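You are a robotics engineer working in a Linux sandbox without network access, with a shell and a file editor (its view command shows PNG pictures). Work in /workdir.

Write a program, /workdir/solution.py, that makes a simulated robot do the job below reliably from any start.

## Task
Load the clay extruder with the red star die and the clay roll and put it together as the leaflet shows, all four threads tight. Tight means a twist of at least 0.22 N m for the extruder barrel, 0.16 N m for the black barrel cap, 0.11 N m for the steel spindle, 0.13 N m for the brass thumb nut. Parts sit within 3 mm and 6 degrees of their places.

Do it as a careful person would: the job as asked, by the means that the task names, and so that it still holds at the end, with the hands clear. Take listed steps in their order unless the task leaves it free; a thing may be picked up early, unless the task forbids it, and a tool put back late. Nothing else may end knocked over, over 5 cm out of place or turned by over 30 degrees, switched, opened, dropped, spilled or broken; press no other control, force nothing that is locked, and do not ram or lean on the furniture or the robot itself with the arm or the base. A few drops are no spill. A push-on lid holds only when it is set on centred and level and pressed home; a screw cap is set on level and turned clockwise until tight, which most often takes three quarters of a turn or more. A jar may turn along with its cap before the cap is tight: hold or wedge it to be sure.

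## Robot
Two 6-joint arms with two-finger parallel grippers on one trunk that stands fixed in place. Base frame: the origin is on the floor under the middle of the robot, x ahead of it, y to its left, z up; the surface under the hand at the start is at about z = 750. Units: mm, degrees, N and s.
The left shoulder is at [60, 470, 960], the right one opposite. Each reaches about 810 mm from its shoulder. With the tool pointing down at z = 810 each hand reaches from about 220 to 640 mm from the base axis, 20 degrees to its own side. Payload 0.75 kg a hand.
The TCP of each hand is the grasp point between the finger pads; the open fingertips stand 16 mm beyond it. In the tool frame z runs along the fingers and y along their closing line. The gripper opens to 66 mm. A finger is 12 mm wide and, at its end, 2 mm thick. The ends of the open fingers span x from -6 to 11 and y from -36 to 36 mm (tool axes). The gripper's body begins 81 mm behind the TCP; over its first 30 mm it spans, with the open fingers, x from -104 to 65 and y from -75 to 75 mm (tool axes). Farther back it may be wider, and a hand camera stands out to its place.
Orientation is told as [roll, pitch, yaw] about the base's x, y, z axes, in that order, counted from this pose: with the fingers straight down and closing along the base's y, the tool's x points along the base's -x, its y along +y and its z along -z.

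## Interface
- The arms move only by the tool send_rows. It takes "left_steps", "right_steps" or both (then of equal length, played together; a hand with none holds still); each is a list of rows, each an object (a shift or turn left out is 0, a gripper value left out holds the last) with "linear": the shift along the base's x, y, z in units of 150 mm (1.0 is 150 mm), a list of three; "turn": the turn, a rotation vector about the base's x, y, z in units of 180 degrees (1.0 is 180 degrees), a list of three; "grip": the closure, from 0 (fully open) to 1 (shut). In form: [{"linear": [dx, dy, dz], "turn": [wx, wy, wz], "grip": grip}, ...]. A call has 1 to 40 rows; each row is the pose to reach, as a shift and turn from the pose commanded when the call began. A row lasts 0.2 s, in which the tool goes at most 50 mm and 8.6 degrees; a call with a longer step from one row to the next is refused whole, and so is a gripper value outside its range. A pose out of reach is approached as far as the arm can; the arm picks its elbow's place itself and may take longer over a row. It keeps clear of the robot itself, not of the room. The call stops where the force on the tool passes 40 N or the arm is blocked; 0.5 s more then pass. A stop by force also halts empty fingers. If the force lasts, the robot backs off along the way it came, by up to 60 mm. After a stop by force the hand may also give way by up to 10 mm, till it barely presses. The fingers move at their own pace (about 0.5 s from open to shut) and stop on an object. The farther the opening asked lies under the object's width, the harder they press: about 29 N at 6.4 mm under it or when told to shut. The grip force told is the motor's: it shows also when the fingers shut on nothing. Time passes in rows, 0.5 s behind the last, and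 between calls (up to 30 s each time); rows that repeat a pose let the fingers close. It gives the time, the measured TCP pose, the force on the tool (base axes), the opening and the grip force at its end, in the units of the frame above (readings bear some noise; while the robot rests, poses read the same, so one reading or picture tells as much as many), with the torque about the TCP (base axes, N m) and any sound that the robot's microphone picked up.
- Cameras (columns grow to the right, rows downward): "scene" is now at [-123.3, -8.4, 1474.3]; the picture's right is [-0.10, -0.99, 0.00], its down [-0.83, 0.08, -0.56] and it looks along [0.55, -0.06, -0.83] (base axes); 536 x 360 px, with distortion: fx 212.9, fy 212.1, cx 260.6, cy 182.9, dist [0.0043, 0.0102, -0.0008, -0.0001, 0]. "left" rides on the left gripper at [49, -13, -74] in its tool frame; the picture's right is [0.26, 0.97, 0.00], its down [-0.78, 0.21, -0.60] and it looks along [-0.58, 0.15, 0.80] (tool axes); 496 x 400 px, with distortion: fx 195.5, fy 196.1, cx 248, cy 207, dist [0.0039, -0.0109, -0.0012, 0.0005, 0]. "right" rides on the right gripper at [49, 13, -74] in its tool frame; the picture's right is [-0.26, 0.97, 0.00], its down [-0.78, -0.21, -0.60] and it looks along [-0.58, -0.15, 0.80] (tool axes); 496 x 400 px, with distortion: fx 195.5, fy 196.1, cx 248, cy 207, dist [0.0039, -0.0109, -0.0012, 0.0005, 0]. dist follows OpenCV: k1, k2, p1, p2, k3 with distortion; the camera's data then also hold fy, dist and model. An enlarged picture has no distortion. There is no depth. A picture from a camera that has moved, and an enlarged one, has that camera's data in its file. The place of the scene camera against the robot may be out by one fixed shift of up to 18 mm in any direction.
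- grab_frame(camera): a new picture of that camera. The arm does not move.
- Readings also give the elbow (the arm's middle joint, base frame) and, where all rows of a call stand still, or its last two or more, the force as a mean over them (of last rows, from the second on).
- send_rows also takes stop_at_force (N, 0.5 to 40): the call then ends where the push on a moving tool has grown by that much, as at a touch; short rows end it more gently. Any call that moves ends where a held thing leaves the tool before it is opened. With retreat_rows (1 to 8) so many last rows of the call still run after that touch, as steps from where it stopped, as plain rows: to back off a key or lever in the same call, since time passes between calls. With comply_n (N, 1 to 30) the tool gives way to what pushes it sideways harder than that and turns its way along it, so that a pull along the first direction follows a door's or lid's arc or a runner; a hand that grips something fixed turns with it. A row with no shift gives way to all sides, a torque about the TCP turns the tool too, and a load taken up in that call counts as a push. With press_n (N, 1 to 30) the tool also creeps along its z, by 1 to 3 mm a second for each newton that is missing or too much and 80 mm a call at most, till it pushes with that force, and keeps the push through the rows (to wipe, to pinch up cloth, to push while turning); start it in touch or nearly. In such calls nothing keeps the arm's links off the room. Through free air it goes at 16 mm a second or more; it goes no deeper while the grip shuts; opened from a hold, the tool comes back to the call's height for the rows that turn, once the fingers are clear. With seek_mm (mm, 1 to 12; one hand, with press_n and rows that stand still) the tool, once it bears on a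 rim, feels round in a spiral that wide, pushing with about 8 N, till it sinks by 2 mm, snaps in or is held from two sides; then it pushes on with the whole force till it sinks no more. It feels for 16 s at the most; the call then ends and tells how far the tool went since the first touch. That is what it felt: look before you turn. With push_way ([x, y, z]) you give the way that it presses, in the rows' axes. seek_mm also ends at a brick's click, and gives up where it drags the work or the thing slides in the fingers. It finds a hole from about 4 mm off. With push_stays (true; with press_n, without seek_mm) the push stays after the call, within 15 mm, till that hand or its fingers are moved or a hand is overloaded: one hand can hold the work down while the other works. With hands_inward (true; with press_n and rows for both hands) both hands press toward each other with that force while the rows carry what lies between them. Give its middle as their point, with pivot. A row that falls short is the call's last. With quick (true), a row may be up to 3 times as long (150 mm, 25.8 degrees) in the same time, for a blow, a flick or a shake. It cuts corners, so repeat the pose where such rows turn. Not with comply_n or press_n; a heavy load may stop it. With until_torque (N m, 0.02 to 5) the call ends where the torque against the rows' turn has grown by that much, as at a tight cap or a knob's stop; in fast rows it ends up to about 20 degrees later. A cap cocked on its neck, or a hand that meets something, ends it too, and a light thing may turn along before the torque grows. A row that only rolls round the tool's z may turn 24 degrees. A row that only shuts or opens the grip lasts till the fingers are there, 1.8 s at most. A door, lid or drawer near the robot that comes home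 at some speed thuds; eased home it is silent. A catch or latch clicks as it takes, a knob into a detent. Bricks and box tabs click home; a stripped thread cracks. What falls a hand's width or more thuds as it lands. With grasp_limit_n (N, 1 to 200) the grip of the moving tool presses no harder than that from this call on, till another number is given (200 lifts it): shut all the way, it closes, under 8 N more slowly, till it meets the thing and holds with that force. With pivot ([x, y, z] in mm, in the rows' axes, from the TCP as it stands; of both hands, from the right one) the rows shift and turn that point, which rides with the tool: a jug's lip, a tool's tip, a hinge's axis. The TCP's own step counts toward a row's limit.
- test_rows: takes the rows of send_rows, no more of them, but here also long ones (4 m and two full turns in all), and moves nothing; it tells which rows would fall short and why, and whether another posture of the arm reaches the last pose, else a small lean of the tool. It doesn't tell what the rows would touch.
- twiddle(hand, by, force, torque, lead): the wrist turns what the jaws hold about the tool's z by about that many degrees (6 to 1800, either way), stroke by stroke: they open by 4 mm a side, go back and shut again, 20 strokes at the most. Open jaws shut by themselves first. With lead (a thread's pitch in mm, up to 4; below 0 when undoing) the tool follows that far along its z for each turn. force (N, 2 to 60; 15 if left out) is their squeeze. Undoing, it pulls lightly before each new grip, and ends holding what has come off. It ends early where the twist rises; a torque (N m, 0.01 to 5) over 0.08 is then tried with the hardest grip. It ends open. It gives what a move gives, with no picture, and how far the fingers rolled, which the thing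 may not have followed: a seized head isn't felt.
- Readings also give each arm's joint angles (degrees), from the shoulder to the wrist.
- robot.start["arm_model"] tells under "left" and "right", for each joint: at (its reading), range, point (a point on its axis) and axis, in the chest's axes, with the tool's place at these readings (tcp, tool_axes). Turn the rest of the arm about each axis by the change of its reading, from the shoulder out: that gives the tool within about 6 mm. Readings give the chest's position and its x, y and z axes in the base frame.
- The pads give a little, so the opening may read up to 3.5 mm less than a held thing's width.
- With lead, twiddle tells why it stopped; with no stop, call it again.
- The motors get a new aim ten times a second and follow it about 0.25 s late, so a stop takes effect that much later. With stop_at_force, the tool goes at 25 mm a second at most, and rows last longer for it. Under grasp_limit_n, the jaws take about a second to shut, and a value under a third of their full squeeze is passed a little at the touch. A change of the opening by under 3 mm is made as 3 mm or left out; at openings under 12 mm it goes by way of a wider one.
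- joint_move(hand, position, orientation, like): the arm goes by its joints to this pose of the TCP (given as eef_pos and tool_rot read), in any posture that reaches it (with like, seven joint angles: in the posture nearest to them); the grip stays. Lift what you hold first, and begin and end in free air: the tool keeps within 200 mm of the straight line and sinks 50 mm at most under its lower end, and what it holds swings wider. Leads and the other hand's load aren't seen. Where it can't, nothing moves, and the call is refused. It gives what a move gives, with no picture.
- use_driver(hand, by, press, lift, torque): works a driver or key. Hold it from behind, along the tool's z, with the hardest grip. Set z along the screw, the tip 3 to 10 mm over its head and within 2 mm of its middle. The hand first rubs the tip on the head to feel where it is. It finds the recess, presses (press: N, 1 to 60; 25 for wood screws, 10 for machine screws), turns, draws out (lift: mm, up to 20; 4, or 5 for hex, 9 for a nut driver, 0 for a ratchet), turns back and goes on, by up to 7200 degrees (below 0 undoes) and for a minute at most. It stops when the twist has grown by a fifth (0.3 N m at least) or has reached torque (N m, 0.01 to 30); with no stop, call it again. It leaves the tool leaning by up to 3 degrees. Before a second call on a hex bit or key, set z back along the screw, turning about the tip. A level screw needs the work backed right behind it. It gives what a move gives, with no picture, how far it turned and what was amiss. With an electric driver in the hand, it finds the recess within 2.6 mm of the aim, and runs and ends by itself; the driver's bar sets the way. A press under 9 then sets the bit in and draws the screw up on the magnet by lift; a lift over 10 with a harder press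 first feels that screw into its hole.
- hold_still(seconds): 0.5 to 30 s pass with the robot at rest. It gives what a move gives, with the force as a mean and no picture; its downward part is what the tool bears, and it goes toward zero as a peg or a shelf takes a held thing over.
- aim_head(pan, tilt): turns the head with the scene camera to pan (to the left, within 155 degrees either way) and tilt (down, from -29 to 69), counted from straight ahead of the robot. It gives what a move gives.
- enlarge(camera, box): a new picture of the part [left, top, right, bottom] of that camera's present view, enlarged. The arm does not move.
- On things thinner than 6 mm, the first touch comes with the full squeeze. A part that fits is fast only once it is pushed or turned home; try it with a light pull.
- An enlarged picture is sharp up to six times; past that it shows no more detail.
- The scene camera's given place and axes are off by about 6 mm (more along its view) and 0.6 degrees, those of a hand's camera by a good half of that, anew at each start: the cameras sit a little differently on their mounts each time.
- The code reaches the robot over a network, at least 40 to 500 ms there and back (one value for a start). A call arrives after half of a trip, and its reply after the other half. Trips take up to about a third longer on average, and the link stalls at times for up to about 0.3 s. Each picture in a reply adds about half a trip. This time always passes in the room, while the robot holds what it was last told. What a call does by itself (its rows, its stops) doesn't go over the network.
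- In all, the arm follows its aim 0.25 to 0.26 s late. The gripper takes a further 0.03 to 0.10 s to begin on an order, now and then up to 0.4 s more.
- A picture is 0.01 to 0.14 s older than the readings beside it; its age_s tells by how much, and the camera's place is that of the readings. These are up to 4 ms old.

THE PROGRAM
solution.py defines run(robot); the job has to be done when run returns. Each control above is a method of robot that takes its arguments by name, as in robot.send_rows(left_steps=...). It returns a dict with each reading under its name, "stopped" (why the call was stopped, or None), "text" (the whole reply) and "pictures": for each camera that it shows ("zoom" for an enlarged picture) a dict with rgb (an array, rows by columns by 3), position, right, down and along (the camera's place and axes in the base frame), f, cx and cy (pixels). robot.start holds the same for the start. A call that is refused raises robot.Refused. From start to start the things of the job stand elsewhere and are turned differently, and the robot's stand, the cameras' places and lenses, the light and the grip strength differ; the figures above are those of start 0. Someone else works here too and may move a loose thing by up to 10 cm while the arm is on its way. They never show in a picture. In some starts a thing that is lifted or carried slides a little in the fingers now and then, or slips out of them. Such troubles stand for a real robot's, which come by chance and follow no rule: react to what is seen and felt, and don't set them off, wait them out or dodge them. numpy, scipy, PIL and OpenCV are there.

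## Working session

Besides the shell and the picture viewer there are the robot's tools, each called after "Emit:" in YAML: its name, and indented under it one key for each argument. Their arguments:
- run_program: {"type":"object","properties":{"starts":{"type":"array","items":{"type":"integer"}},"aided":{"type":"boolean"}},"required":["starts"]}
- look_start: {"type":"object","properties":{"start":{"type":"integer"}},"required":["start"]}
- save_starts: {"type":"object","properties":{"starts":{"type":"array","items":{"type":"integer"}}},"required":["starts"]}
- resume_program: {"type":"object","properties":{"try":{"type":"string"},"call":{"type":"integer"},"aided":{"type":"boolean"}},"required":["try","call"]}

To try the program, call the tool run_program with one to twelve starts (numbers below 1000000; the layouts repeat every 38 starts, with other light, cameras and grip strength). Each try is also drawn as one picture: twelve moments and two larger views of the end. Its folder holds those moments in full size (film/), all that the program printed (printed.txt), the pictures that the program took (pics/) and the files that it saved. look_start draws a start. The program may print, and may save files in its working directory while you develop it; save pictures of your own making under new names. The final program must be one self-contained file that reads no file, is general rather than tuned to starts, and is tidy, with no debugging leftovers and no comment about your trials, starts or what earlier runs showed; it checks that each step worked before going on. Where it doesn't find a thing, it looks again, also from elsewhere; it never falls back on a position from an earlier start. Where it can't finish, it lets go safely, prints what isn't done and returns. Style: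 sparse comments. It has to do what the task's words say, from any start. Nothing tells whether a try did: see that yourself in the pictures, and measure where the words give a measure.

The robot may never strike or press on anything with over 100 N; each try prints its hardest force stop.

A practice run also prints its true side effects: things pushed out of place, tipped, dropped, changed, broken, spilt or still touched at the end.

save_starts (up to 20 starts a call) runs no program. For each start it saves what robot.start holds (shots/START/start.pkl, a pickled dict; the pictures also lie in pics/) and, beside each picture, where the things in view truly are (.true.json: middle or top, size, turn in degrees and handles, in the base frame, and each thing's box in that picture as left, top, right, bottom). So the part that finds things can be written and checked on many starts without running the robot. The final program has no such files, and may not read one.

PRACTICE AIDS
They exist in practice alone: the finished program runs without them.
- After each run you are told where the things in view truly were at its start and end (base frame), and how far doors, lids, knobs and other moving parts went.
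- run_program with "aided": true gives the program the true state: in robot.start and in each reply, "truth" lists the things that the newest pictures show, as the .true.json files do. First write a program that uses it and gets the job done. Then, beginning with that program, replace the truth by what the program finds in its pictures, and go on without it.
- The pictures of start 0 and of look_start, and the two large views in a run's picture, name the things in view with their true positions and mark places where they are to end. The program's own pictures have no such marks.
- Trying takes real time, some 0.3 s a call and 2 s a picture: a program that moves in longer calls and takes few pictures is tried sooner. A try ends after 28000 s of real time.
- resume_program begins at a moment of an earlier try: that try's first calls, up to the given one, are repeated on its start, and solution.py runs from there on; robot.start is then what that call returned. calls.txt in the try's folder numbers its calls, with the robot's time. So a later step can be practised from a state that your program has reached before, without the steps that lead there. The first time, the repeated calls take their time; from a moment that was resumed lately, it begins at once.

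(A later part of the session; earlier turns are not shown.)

```bash
cd /workdir; ls runs | tail -20; wc -l dev/src/*
```

```text
052_start125
052_start128
052_start129
052_start131
052_start133
052_start162
053_start20
053_start21
053_start22
053_start23
053_start24
053_start25
053_start26
053_start27
053_start28
053_start29
054_start27
054_start4
054_start58
054_start65
   158 dev/src/00_core.py
   317 dev/src/10_robot.py
   201 dev/src/20_board.py
   266 dev/src/30_shapes.py
   121 dev/src/40_parts.py
   180 dev/src/50_room.py
   182 dev/src/60_survey.py
   465 dev/src/70_hands.py
   511 dev/src/80_job.py
  2401 total
```

```bash
cd /workdir; for s in 27 65 58; do echo "=== $s"; cut -c1-220 runs/054_start$s/log.txt | tail -70; done
```

```text
=== 27
survey sta0.87
12|5 stop -0.3346366
survey die1.00 rol1.00 nut1.00 die0.97 die0.94 bar0.88 cap0.87 spi0.86 pis0.82 bar0.81 sli0.79
15|15 cal left [  1.84   0.95  -4.62 -10.87  15.11  -2.92]
18|19 cal left [-0.43  0.35  0.01 -2.95 -5.3   0.39]
21|23 cal left [ 0.32  0.7   0.13 -0.4   5.63  1.99]
24|29 cal left [ 0.13  0.09  0.03  0.19 -1.22  0.1 ]
27|35 cal left [-0.17 -0.15 -0.05 -0.22 -0.48 -0.79]
30|40 cal left [-0.2  -0.07 -0.1  -0.17  1.15  0.37]
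33|43 cal left [-0.23 -0.02  0.    0.17  1.05 -0.89]
36|47 cal left [ 0.03 -0.09  0.08 -0.45 -0.1  -0.26]
39|53 cal left [ 0.01 -0.05  0.07  0.43  0.4   0.  ]
42|59 cal left [ 0.04 -0.07  0.11  0.62 -0.17 -0.22]
45|63 cal left [ 0.12 -0.15  0.2  -0.65 -1.32  0.81]
48|66 cal left [ 0.09 -0.16  0.06 -0.97 -0.27 -1.09]
52|71 cal right [  0.6    0.78   0.02 -20.     3.93   0.26]
55|74 cal right [-0.73 -0.39  0.2   2.77  3.85  1.61]
58|79 cal right [-0.19  0.42 -0.14  0.15 -2.03 -0.23]
61|84 cal right [ 0.16  0.05 -0.06  0.62 -0.54  0.01]
64|91 cal right [ 0.36 -0.06  0.   -0.92 -0.97 -0.13]
67|95 cal right [-0.13 -0.15 -0.02 -0.54  0.24 -0.63]
70|99 cal right [-0.05  0.09  0.02  0.51  0.4   0.61]
73|102 cal right [-0.08  0.07  0.04  0.24  0.56 -0.05]
76|108 cal right [ 0.12 -0.03  0.08 -0.4  -0.08 -0.42]
79|114 cal right [-0.03 -0.02 -0.02 -0.48  0.15 -0.02]
82|118 cal right [-0.11 -0.11 -0.11 -0.9   0.27  0.  ]
85|121 cal right [-0.03 -0.02 -0.   -0.07  0.4   0.16]
86|123 SAVED start
87|123 start T(-245,-149) z-11-11 yaw90 tilt34
survey sta0.89 die1.25 die1.25 rol1.25 nut1.25 die1.19 bar1.17 spi1.09 cap1.09 sli1.07 bar1.06 pis1.06
95|123 plan handle bar inf 11.11 None
98|131    settle [  1.12   0.36 -14.51] [-0.07  3.06  0.35 -0.05 -3.34  0.05] [-0.05  2.75  0.65  0.02 -3.6  -0.13] [0. 0. 0. 0. 0. 0.]
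102|139 scraped T(-255,-148) z-10-2 yaw85 tilt0 [-181. -162.   -4.]
survey sta0.89 die1.25 nut1.25 die1.25 rol1.25 die1.19 bar1.17 cap1.10 pis1.08 sli1.06 bar0.92 spi0.83
110|139 plan handle bar 28.75 11.12 right 0 [-0.  0. 18.] [ 414. -295.  778.]
114|148 look v3 handle bar 0.71 [-0.5  2.2  0.7] [ 0.1 -0.3 -0. ]
114|148 look v3 handle bar 0.91 wide [ 0.4 -0.4 -8.5]
117|151 look v4 handle bar 0.71 [ 0.6  1.5 -0.1] [-0.5  0.  -0.7]
117|151 look v4 handle bar 0.87 wide [-0.3 -0.2 -8.2]
119|154    settle [ 1.6   0.27 -1.21] [-0.27  0.    0.59 -0.22 -1.55 -0.01] [-0.1   0.03  0.59 -0.36 -1.58  0.28] [-0.    0.03 -0.03 -0.01  0.03  0.  ]
121|156    settle [ 1.83  0.21 -1.37] [-0.31  0.    0.54 -0.22 -1.49  0.1 ] [-0.08 -0.04  0.33 -0.36 -1.01  0.5 ] [-0.05  0.03 -0.03  0.03  0.03  0.  ]
122|157    settle [ 0.79 -0.57 -0.95] [-0.09  0.54 -0.66  0.22  0.89 -0.37] [-0.1   0.52 -0.5   0.4   0.69 -0.65] [-0.12  0.03  0.03  0.08 -0.11 -0.12]
123|159 shut 22.0 32.6
124|161 lift 2.48
127|163 look v5 handle bar 0.89 [2.  0.5 0.4] [-1.1  0.1 -0.9]
131|167 look v6 handle bar 0.9 [ 0.2  0.7 -0. ] [ 1.2  0.1 -1.1]
survey sta0.90 die1.25 die1.25 rol1.25 nut1.25 die1.19 bar1.18 cap1.12 pis1.12 bar1.06 sli1.06 spi0.84
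147|180 plan handle bar 17.62 11.12 right -52 [-39.46   0.    18.24] None
151|188 look v8 handle bar 0.1 [0.  0.1 0.7] [ 0.2 -0.  -0. ]
151|188 look v8 handle bar 0.26 wide [10.8 -7.8  0.1]
151|188 look v8 handle bar 0.47 wide [-2.8 -5.1 21.3]
151|188 TROUBLE the handle bar is not where it was fetch/pick/sight Trouble
survey sta0.89 die1.25 die1.25 rol1.25 nut1.25 die1.19 bar1.17 spi1.12 cap1.11 sli1.07 pis1.06 bar0.80
163|197 plan handle bar 18.38 11.11 right -52 [-39.46   0.    18.24] None
167|207 look v10 handle bar 0.85 [-2.9 -0.8  4.8] [ 4.5 -0.3 -1.4]
169|209    settle [ 1.    0.44 -1.15] [ 0.1   1.35 -0.36 -0.73 -1.07  1.07] [ 0.03  1.26 -0.37 -0.33 -0.57  0.66] [-0.01  0.   -0.    0.   -0.01 -0.  ]
171|212    settle [-0.12 -0.79 -1.43] [-0.46  0.    0.   -0.89  0.79  0.54] [-0.37  0.   -0.07 -1.22  0.38  0.88] [ 0.01  0.03 -0.   -0.12 -0.16  0.12]
172|212    settle [-1.05 -1.16 -1.26] [ 0.    0.    0.    0.75  0.45 -0.62] [ 0.02 -0.15 -0.08  1.7   0.25 -1.07] [-0.02  0.03 -0.   -0.02 -0.03  0.02]
173|214    settle [-0.8   1.58 -1.32] [ 0.3   0.61  0.1  -0.69 -0.96  0.59] [ 0.25  0.27  0.13 -1.12 -0.81  0.8 ] [-0.02  0.03 -0.   -0.3   0.02  0.15]
174|215    settle [-0.74 -1.16 -1.37] [ 0.    0.    0.    0.71  0.41 -0.55] [-0.03 -0.05  0.01  0.37  0.07 -0.39] [-0.01  0.13 -0.01 -0.17 -0.02  0.09]
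175|216    settle [-0.62 -0.27 -1.37] [ 0.    0.    0.    0.3   0.44 -0.17] [-0.06 -0.01  0.03 -0.26  0.04  0.24] [-0.01  0.13 -0.01 -0.07  0.08  0.04]
176|217 shut 21.0 32.3
177|219 lift 2.87
180|221 look v11 handle bar 0.75 [ 0.9 -0.1  0. ] [-1.3  0.7  0.9]
182|222 look v12 handle bar 0.83 wide [-2.2  1.3  1.4]
183|222 got T(-39,-343) z47-60 yaw0 tilt1
=== 65
survey sta0.88
12|5 stop 0.22763434
survey die1.00 rol1.00 nut1.00 die1.00 die0.94 bar0.91 sli0.88 cap0.87 pis0.86 spi0.85 bar0.69
15|15 cal left [ 2.01  1.75 -4.16  2.57 -2.76 -2.1 ]
18|18 cal left [ 0.2  -0.59  0.17 -2.46 -6.99  1.18]
21|23 cal left [-0.15 -0.04 -0.06  0.07  0.64  0.99]
24|28 cal left [-0.09 -0.05 -0.01 -0.87 -0.67  0.9 ]
27|34 cal left [-0.02 -0.09 -0.02 -0.46 -0.16 -1.08]
30|39 cal left [-0.14  0.09 -0.2   0.48  1.04  0.2 ]
33|42 cal left [-0.   -0.11  0.07 -0.16  0.24 -0.9 ]
36|46 cal left [-0.17  0.05  0.04  0.07  0.39  0.29]
39|52 cal left [0.   0.02 0.01 0.9  0.54 0.38]
42|58 cal left [-0.03 -0.37 -0.01 -0.49  0.26 -0.49]
45|62 cal left [-0.2  -0.23 -0.08 -0.16  0.63 -0.24]
48|65 cal left [-0.07 -0.09 -0.08 -0.95  0.61 -0.81]
52|70 cal right [ 0.71  0.43  0.04 -8.96 -6.1   1.07]
55|73 cal right [-0.21  0.1   0.19 -5.69 -3.7  -1.47]
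58|78 cal right [-0.27  0.38 -0.09  1.43 -2.17 -0.17]
61|83 cal right [ 0.15  0.09 -0.05  0.47 -0.81 -0.22]
64|90 cal right [ 0.11 -0.04  0.03 -0.48 -0.31 -0.07]
67|94 cal right [-0.1   0.02 -0.24  0.7   0.41  0.09]
70|97 cal right [ 0.07  0.07  0.05  0.53 -0.15  0.79]
73|101 cal right [-0.02  0.08  0.08  0.15 -0.06  0.03]
76|107 cal right [-0.07  0.1   0.1   0.21  0.19  0.19]
79|110 cal right [-0.05 -0.   -0.05 -0.88  0.4  -0.77]
82|114 cal right [ 0.01 -0.05 -0.01 -0.07 -0.38 -0.48]
85|117 cal right [ 0.03 -0.02  0.04 -0.23  0.19 -0.04]
86|119 SAVED start
87|119 start T(-245,-149) z-11-11 yaw90 tilt34
survey sta0.87 die1.25 rol1.25 die1.24 nut1.21 die1.19 cap1.15 pis1.13 bar1.13 spi1.12 bar1.07[4] sli1.04
95|119 plan handle bar inf 11.12 None
98|127    settle [  1.46   0.06 -14.84] [-0.15  2.99  0.61  0.01 -3.77  0.06] [-0.02  2.88  0.58 -0.12 -3.67 -0.01] [0. 0. 0. 0. 0. 0.]
102|135 scraped T(-260,-148) z-10-2 yaw83 tilt0 [-186. -162.   -4.]
survey sta0.88 die1.25 rol1.25 die1.24 nut1.23 die1.19 bar1.17 cap1.15 pis1.11 sli1.03 spi0.87 bar0.77
110|135 plan handle bar 24.37 11.12 right 0 [-0.  0. 18.] [ 426. -311.  778.]
114|145 look v3 handle bar 0.73 [0.4 0.1 0.1] [ 0.5 -0.9 -1.3]
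114|145 look v3 handle bar 0.89 wide [ 0.5 -0.9 -9.8]
116|148    settle [-1.65  0.12 -1.2 ] [ 0.15  0.    0.92  0.09 -1.62 -0.07] [ 0.03 -0.05  0.66 -0.01 -1.51 -0.03] [-0.02  0.02  0.    0.   -0.01  0.  ]
117|149    settle [-1.79 -0.56 -0.78] [ 0.    0.    0.    0.46  0.44 -0.41] [ 0.02 -0.01  0.01  0.13  0.05  0.03] [ 0.02  0.02  0.08  0.03 -0.05  0.  ]
118|151    settle [-1.29 -0.67 -0.78] [ 0.    0.    0.    0.26  0.39 -0.38] [ 0.02  0.03 -0.03  0.18  0.4  -0.32] [ 0.02  0.02  0.08  0.13  0.07 -0.13]
120|153    settle [-0.92 -0.29 -1.72] [ 0.07  0.    0.71  0.01 -1.25  0.08] [ 0.09  0.01  0.55 -0.08 -0.92 -0.03] [ 0.02  0.02  0.08  0.15  0.07 -0.15]
121|154 shut 21.0 33.2
122|156 lift 1.45
125|158 look v4 handle bar 0.83 [1.4 0.9 0.4] [-2.6  0.7 -0.7]
129|163 look v5 handle bar 0.88 [-0.8  0.6 -0.7] [-0.  -1.4 -0.4]
131|165    settle [-0.51  1.78 -0.88] [ 0.    0.    0.    0.69 -0.07 -0.61] [ 0.11  0.06  0.05  0.57 -0.4  -0.68] [ 0.01  0.01  0.06  0.07 -0.02 -0.07]
survey sta0.89 die1.25 rol1.25 die1.24 nut1.23 die1.19 bar1.16 cap1.14 pis1.13 spi1.09 sli1.08 bar0.95
144|173 plan handle bar 17.25 11.12 right -52 [-39.46   0.    18.24] None
148|182 look v7 handle bar 0.86 [-0.  0.  0.] [ 3.7 -0.7 -1.1]
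150|185    settle [ 2.48  0.07 -1.27] [-0.19  1.83 -0.47 -1.59 -1.23  2.15] [-0.23  1.5  -0.38 -1.57 -0.69  1.93] [ 0.    0.    0.03  0.05  0.04 -0.03]
152|187    settle [ 1.51 -0.14 -0.66] [-0.63  0.    0.   -1.35  0.38  0.8 ] [-0.52  0.03 -0.05 -1.13  0.46  0.36] [ 0.01  0.1   0.01  0.05 -0.12  0.04]
153|188 shut 21.0 32.6
154|190 lift 1.92
157|193 look v8 handle bar 0.86 [ 0.6 -0.3 -0.6] [1.2 0.1 0.4]
158|193 got T(-126,-304) z48-61 yaw-1 tilt0
=== 58
36|59 cal left [ 0.02  0.02  0.11  0.27 -0.34  0.16]
39|66 cal left [-0.18  0.02  0.04  0.08  0.77 -0.73]
42|72 cal left [ 0.03 -0.1  -0.11 -0.91 -0.15 -0.73]
45|77 cal left [ 0.08 -0.02 -0.03 -0.13 -0.45  0.11]
48|81 cal left [-0.09 -0.09  0.01 -0.45  0.46 -0.15]
52|86 cal right [-0.1   1.2   0.04 -4.81  3.55  4.98]
55|90 cal right [ 0.24  0.28  0.14  3.38 -5.54 -1.42]
58|95 cal right [-0.04  0.57 -0.11  2.37  0.78 -0.29]
61|101 cal right [ 0.06  0.11 -0.04  0.71 -0.09  0.22]
64|108 cal right [ 0.02 -0.06 -0.07 -0.43 -0.31 -0.53]
67|113 cal right [ 0.03 -0.14 -0.14 -0.68  0.03 -0.4 ]
70|117 cal right [ 0.11 -0.02  0.08  0.02 -0.38 -0.25]
73|121 cal right [-0.01  0.02  0.08  0.41  0.17  0.39]
76|128 cal right [ 0.02 -0.06  0.11 -0.23 -0.04 -0.07]
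79|132 cal right [-0.08 -0.01  0.01 -2.96  1.16 -2.41]
82|136 cal right [-0.02  0.01 -0.05 -0.54 -0.03 -0.11]
85|140 cal right [ 0.07 -0.05  0.03 -0.14 -0.17  0.09]
86|142 SAVED start
87|142 start T(-88,-308) z0-12 yaw-67 tilt0
survey sta0.88 die1.25 rol1.25 nut1.25 bar1.15 bar1.07 cap1.06 pis1.03 spi0.97 sli0.93 die0.42 die0.37
95|142 plan handle bar 13.95 10.9 right -52 [-39.46   0.    18.24] None
99|158 look v2 handle bar 0.88 [-0.  0.  0.] [ 0.1  4.7 -1. ]
101|161    settle [ 1.52  0.51 -0.81] [ 0.    0.    0.    0.28 -0.37  0.17] [ 0.03  0.04  0.01 -0.01 -0.68  0.04] [0. 0. 0. 0. 0. 0.]
103|164 shut 20.8 33.1
104|166 lift 1.28
107|169 look v3 handle bar 0.82 [0.1 0.6 0.5] [-0.8 -0.5  1.8]
108|169 got T(-88,-309) z49-62 yaw-68 tilt0
118|183 look v4 handle bar 0.91 [-0.1 -0.3  0.1] [-0.4 -0.1  0.3]
124|192 put T(-246,-304) z-10-2 yaw-91 tilt0
128|201    settle [-0.5   0.9  -0.98] [ 0.12  0.    0.4   0.29 -0.94 -0.32] [-0.01  0.07  0.5   0.56 -0.74 -0.71] [0. 0. 0. 0. 0. 0.]
129|202    settle [1.39 1.22 0.23] [ 0.    0.    0.    0.11 -0.5  -0.09] [ 0.03 -0.04  0.    0.4  -0.07 -0.53] [ 0.04  0.   -0.03 -0.08 -0.06  0.12]
130|203    settle [1.51 0.4  0.07] [ 0.    0.    0.   -0.35 -0.39  0.51] [-0.    0.02 -0.02 -0.9  -0.22  0.71] [ 0.04  0.   -0.03 -0.17 -0.19  0.12]
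135|212 pushed T(-231,-304) z-10-2 yaw-90 tilt0 gap [-171. -304.   -4.]
survey sta0.88 die1.25 rol1.25 nut1.25 sli1.18 bar1.16 cap1.13 bar1.07[6] pis1.02 spi0.91 die0.42 die0.36
143|212 plan handle bar 27.4 10.9 right -40 [-37.84   0.    19.41] None
147|230 look v6 handle bar 0.77 [0.8 3.6 0.1] [ 2.7 -3.  -1.2]
147|230 look v6 handle bar 0.81 wide [  2.2  -6.4 -11. ]
150|234    settle [ 0.68 -1.05 -2.81] [-0.23  0.    0.79 -0.33 -1.74 -0.04] [ 0.01 -0.59  0.86 -0.33 -1.17  0.25] [ 0.02  0.   -0.01 -0.   -0.12  0.03]
151|236    settle [ 0.75 -0.68 -2.72] [-0.15  1.26 -0.8   0.03  0.49 -0.26] [-0.03  0.66 -0.93  0.33  1.2  -0.12] [-0.05  0.   -0.03 -0.   -0.29  0.03]
152|237    settle [ 0.49 -1.16 -2.69] [-0.2   0.    0.79 -0.33 -1.66 -0.18] [-0.02 -0.6   0.82 -0.25 -1.14  0.02] [-0.09  0.18  0.01 -0.09 -0.5  -0.01]
153|238    settle [ 0.55 -0.79 -2.66] [-0.1   1.2  -0.7  -0.05  0.43 -0.17] [-0.    0.3  -0.42  0.1   0.56  0.03] [-0.14  0.18  0.   -0.12 -0.66 -0.07]
154|239    settle [ 0.37 -0.92 -2.68] [-0.1   0.91 -0.3  -0.14 -0.1  -0.2 ] [ 0.05  0.28 -0.33 -0.    0.47 -0.02] [-0.17  0.45 -0.08 -0.16 -0.69 -0.13]
   # 155 send_rows stopped: stopped in row 1 (right hand): the force on the tool passed its limit at 40 N (the readings are from after the stop); the commanded pose is now the measured one
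155|240 TROUBLE the right arm: stopped in row 1 (right hand): the force on the tool passed its limit at 40 N (the readings are from after the stop); the commanded pose is now the measured one fetch/pick/grip/follow/check
survey sta0.71 die1.25 rol1.25 nut1.25 sli1.18[5] bar1.15 bar1.09[8] pis1.01 spi0.99 cap0.88 die0.42 die0.38
167|248 plan handle bar 17.7 10.89 right -52 [-39.46   0.    18.24] None
172|264 look v8 handle bar 0.59 [ 0.7 -1.3  0.2] [ -3.6 -20.2  -1.6]
172|264 look v8 handle bar 0.77 wide [ -2.1   0.1 -11. ]
172|264 TROUBLE the handle bar needs another grip fetch/pick Trouble
survey sta0.86 die1.25 rol1.25 nut1.25 sli1.19[5] bar1.15 cap1.13 pis1.02 bar0.89 spi0.88 die0.43 die0.37
185|275 plan handle bar inf 10.9 None
188|287    settle [ -0.62   0.74 -14.47] [ 0.19  3.97  0.65 -0.04 -4.39  0.01] [-0.03  4.14  0.6   0.07 -4.34 -0.26] [-0.03  0.08 -0.01 -0.02 -0.09 -0.02]
189|289    settle [0.61 1.45 0.39] [ 0.    0.    0.    0.46 -0.35 -0.4 ] [ 0.03 -0.   -0.02  0.22 -0.47 -0.25] [ 0.04  0.02  0.01 -0.06 -0.11 -0.02]
193|297 scraped T(-250,-303) z-10-2 yaw-90 tilt0 [-190. -303.   -4.]
survey sta0.85 die1.25 rol1.25 nut1.25 sli1.19[5] bar1.16 cap1.14 pis1.02 bar0.99 spi0.98 die0.42 die0.38
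201|297 plan handle bar 18.89 10.9 right -40 [-37.84   0.    19.41] None
205|312 look v11 handle bar 0.93 [-0.1 -4.4  0.4] [ 1.2  0.8 -2. ]
207|315    settle [-0.31  1.34 -1.19] [ 0.66  0.    0.4   0.98 -1.09 -0.29] [ 0.25  0.07  0.41  0.9  -1.07 -0.58] [ 0.02  0.01  0.    0.01 -0.04 -0.03]
208|316    settle [-0.15  1.72 -0.72] [ 0.    0.    0.    0.34  0.54 -0.27] [ 0.06 -0.01  0.03  0.43  0.06 -0.45] [ 0.14  0.01 -0.    0.03 -0.04  0.05]
209|317    settle [-0.66  0.92 -0.8 ] [ 0.    0.    0.   -0.05  0.36  0.17] [ 0.01 -0.03  0.05 -0.02  0.23  0.08] [ 0.14  0.01 -0.    0.    0.1   0.11]
211|320    settle [ 1.8  -0.22 -1.56] [ 0.52  0.    0.    0.52 -1.15  0.23] [ 0.22 -0.06  0.01  0.68 -0.95  0.12] [ 0.14  0.01 -0.   -0.01  0.14  0.13]
212|321    settle [-0.71  0.62 -0.75] [ 0.36  0.    0.   -0.21 -0.28  0.23] [ 0.47  0.06  0.1  -0.27 -0.36  0.34] [ 0.23  0.01 -0.   -0.06  0.08  0.17]
213|322    settle [ 1.25 -0.26 -0.01] [ 0.    0.    0.    0.44 -0.17 -0.39] [ 0.09 -0.02 -0.03  0.32 -0.2  -0.05] [ 0.19  0.01 -0.   -0.04  0.1   0.13]
214|324 shut 20.8 33.5
215|326 lift 1.49
218|328 look v12 handle bar 0.94 [ 0.2 -1.6 -0.7] [ 0.2  1.5 -0.3]
219|328 got T(-249,-304) z39-52 yaw-90 tilt0
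223|335 look v13 handle bar 0.9 [ 0.4 -1.   0.3] [ 0.2  0.5 -1.6]
225|338    settle [ 3.43 -0.32 -0.96] [ 0.    0.    0.   -1.35 -0.6   1.54] [-0.01  0.1  -0.2  -1.4  -0.13  1.51] [ 0.09  0.01 -0.   -0.    0.06  0.02]
230|345 put T(-249,208) z-10-2 yaw-90 tilt0
```

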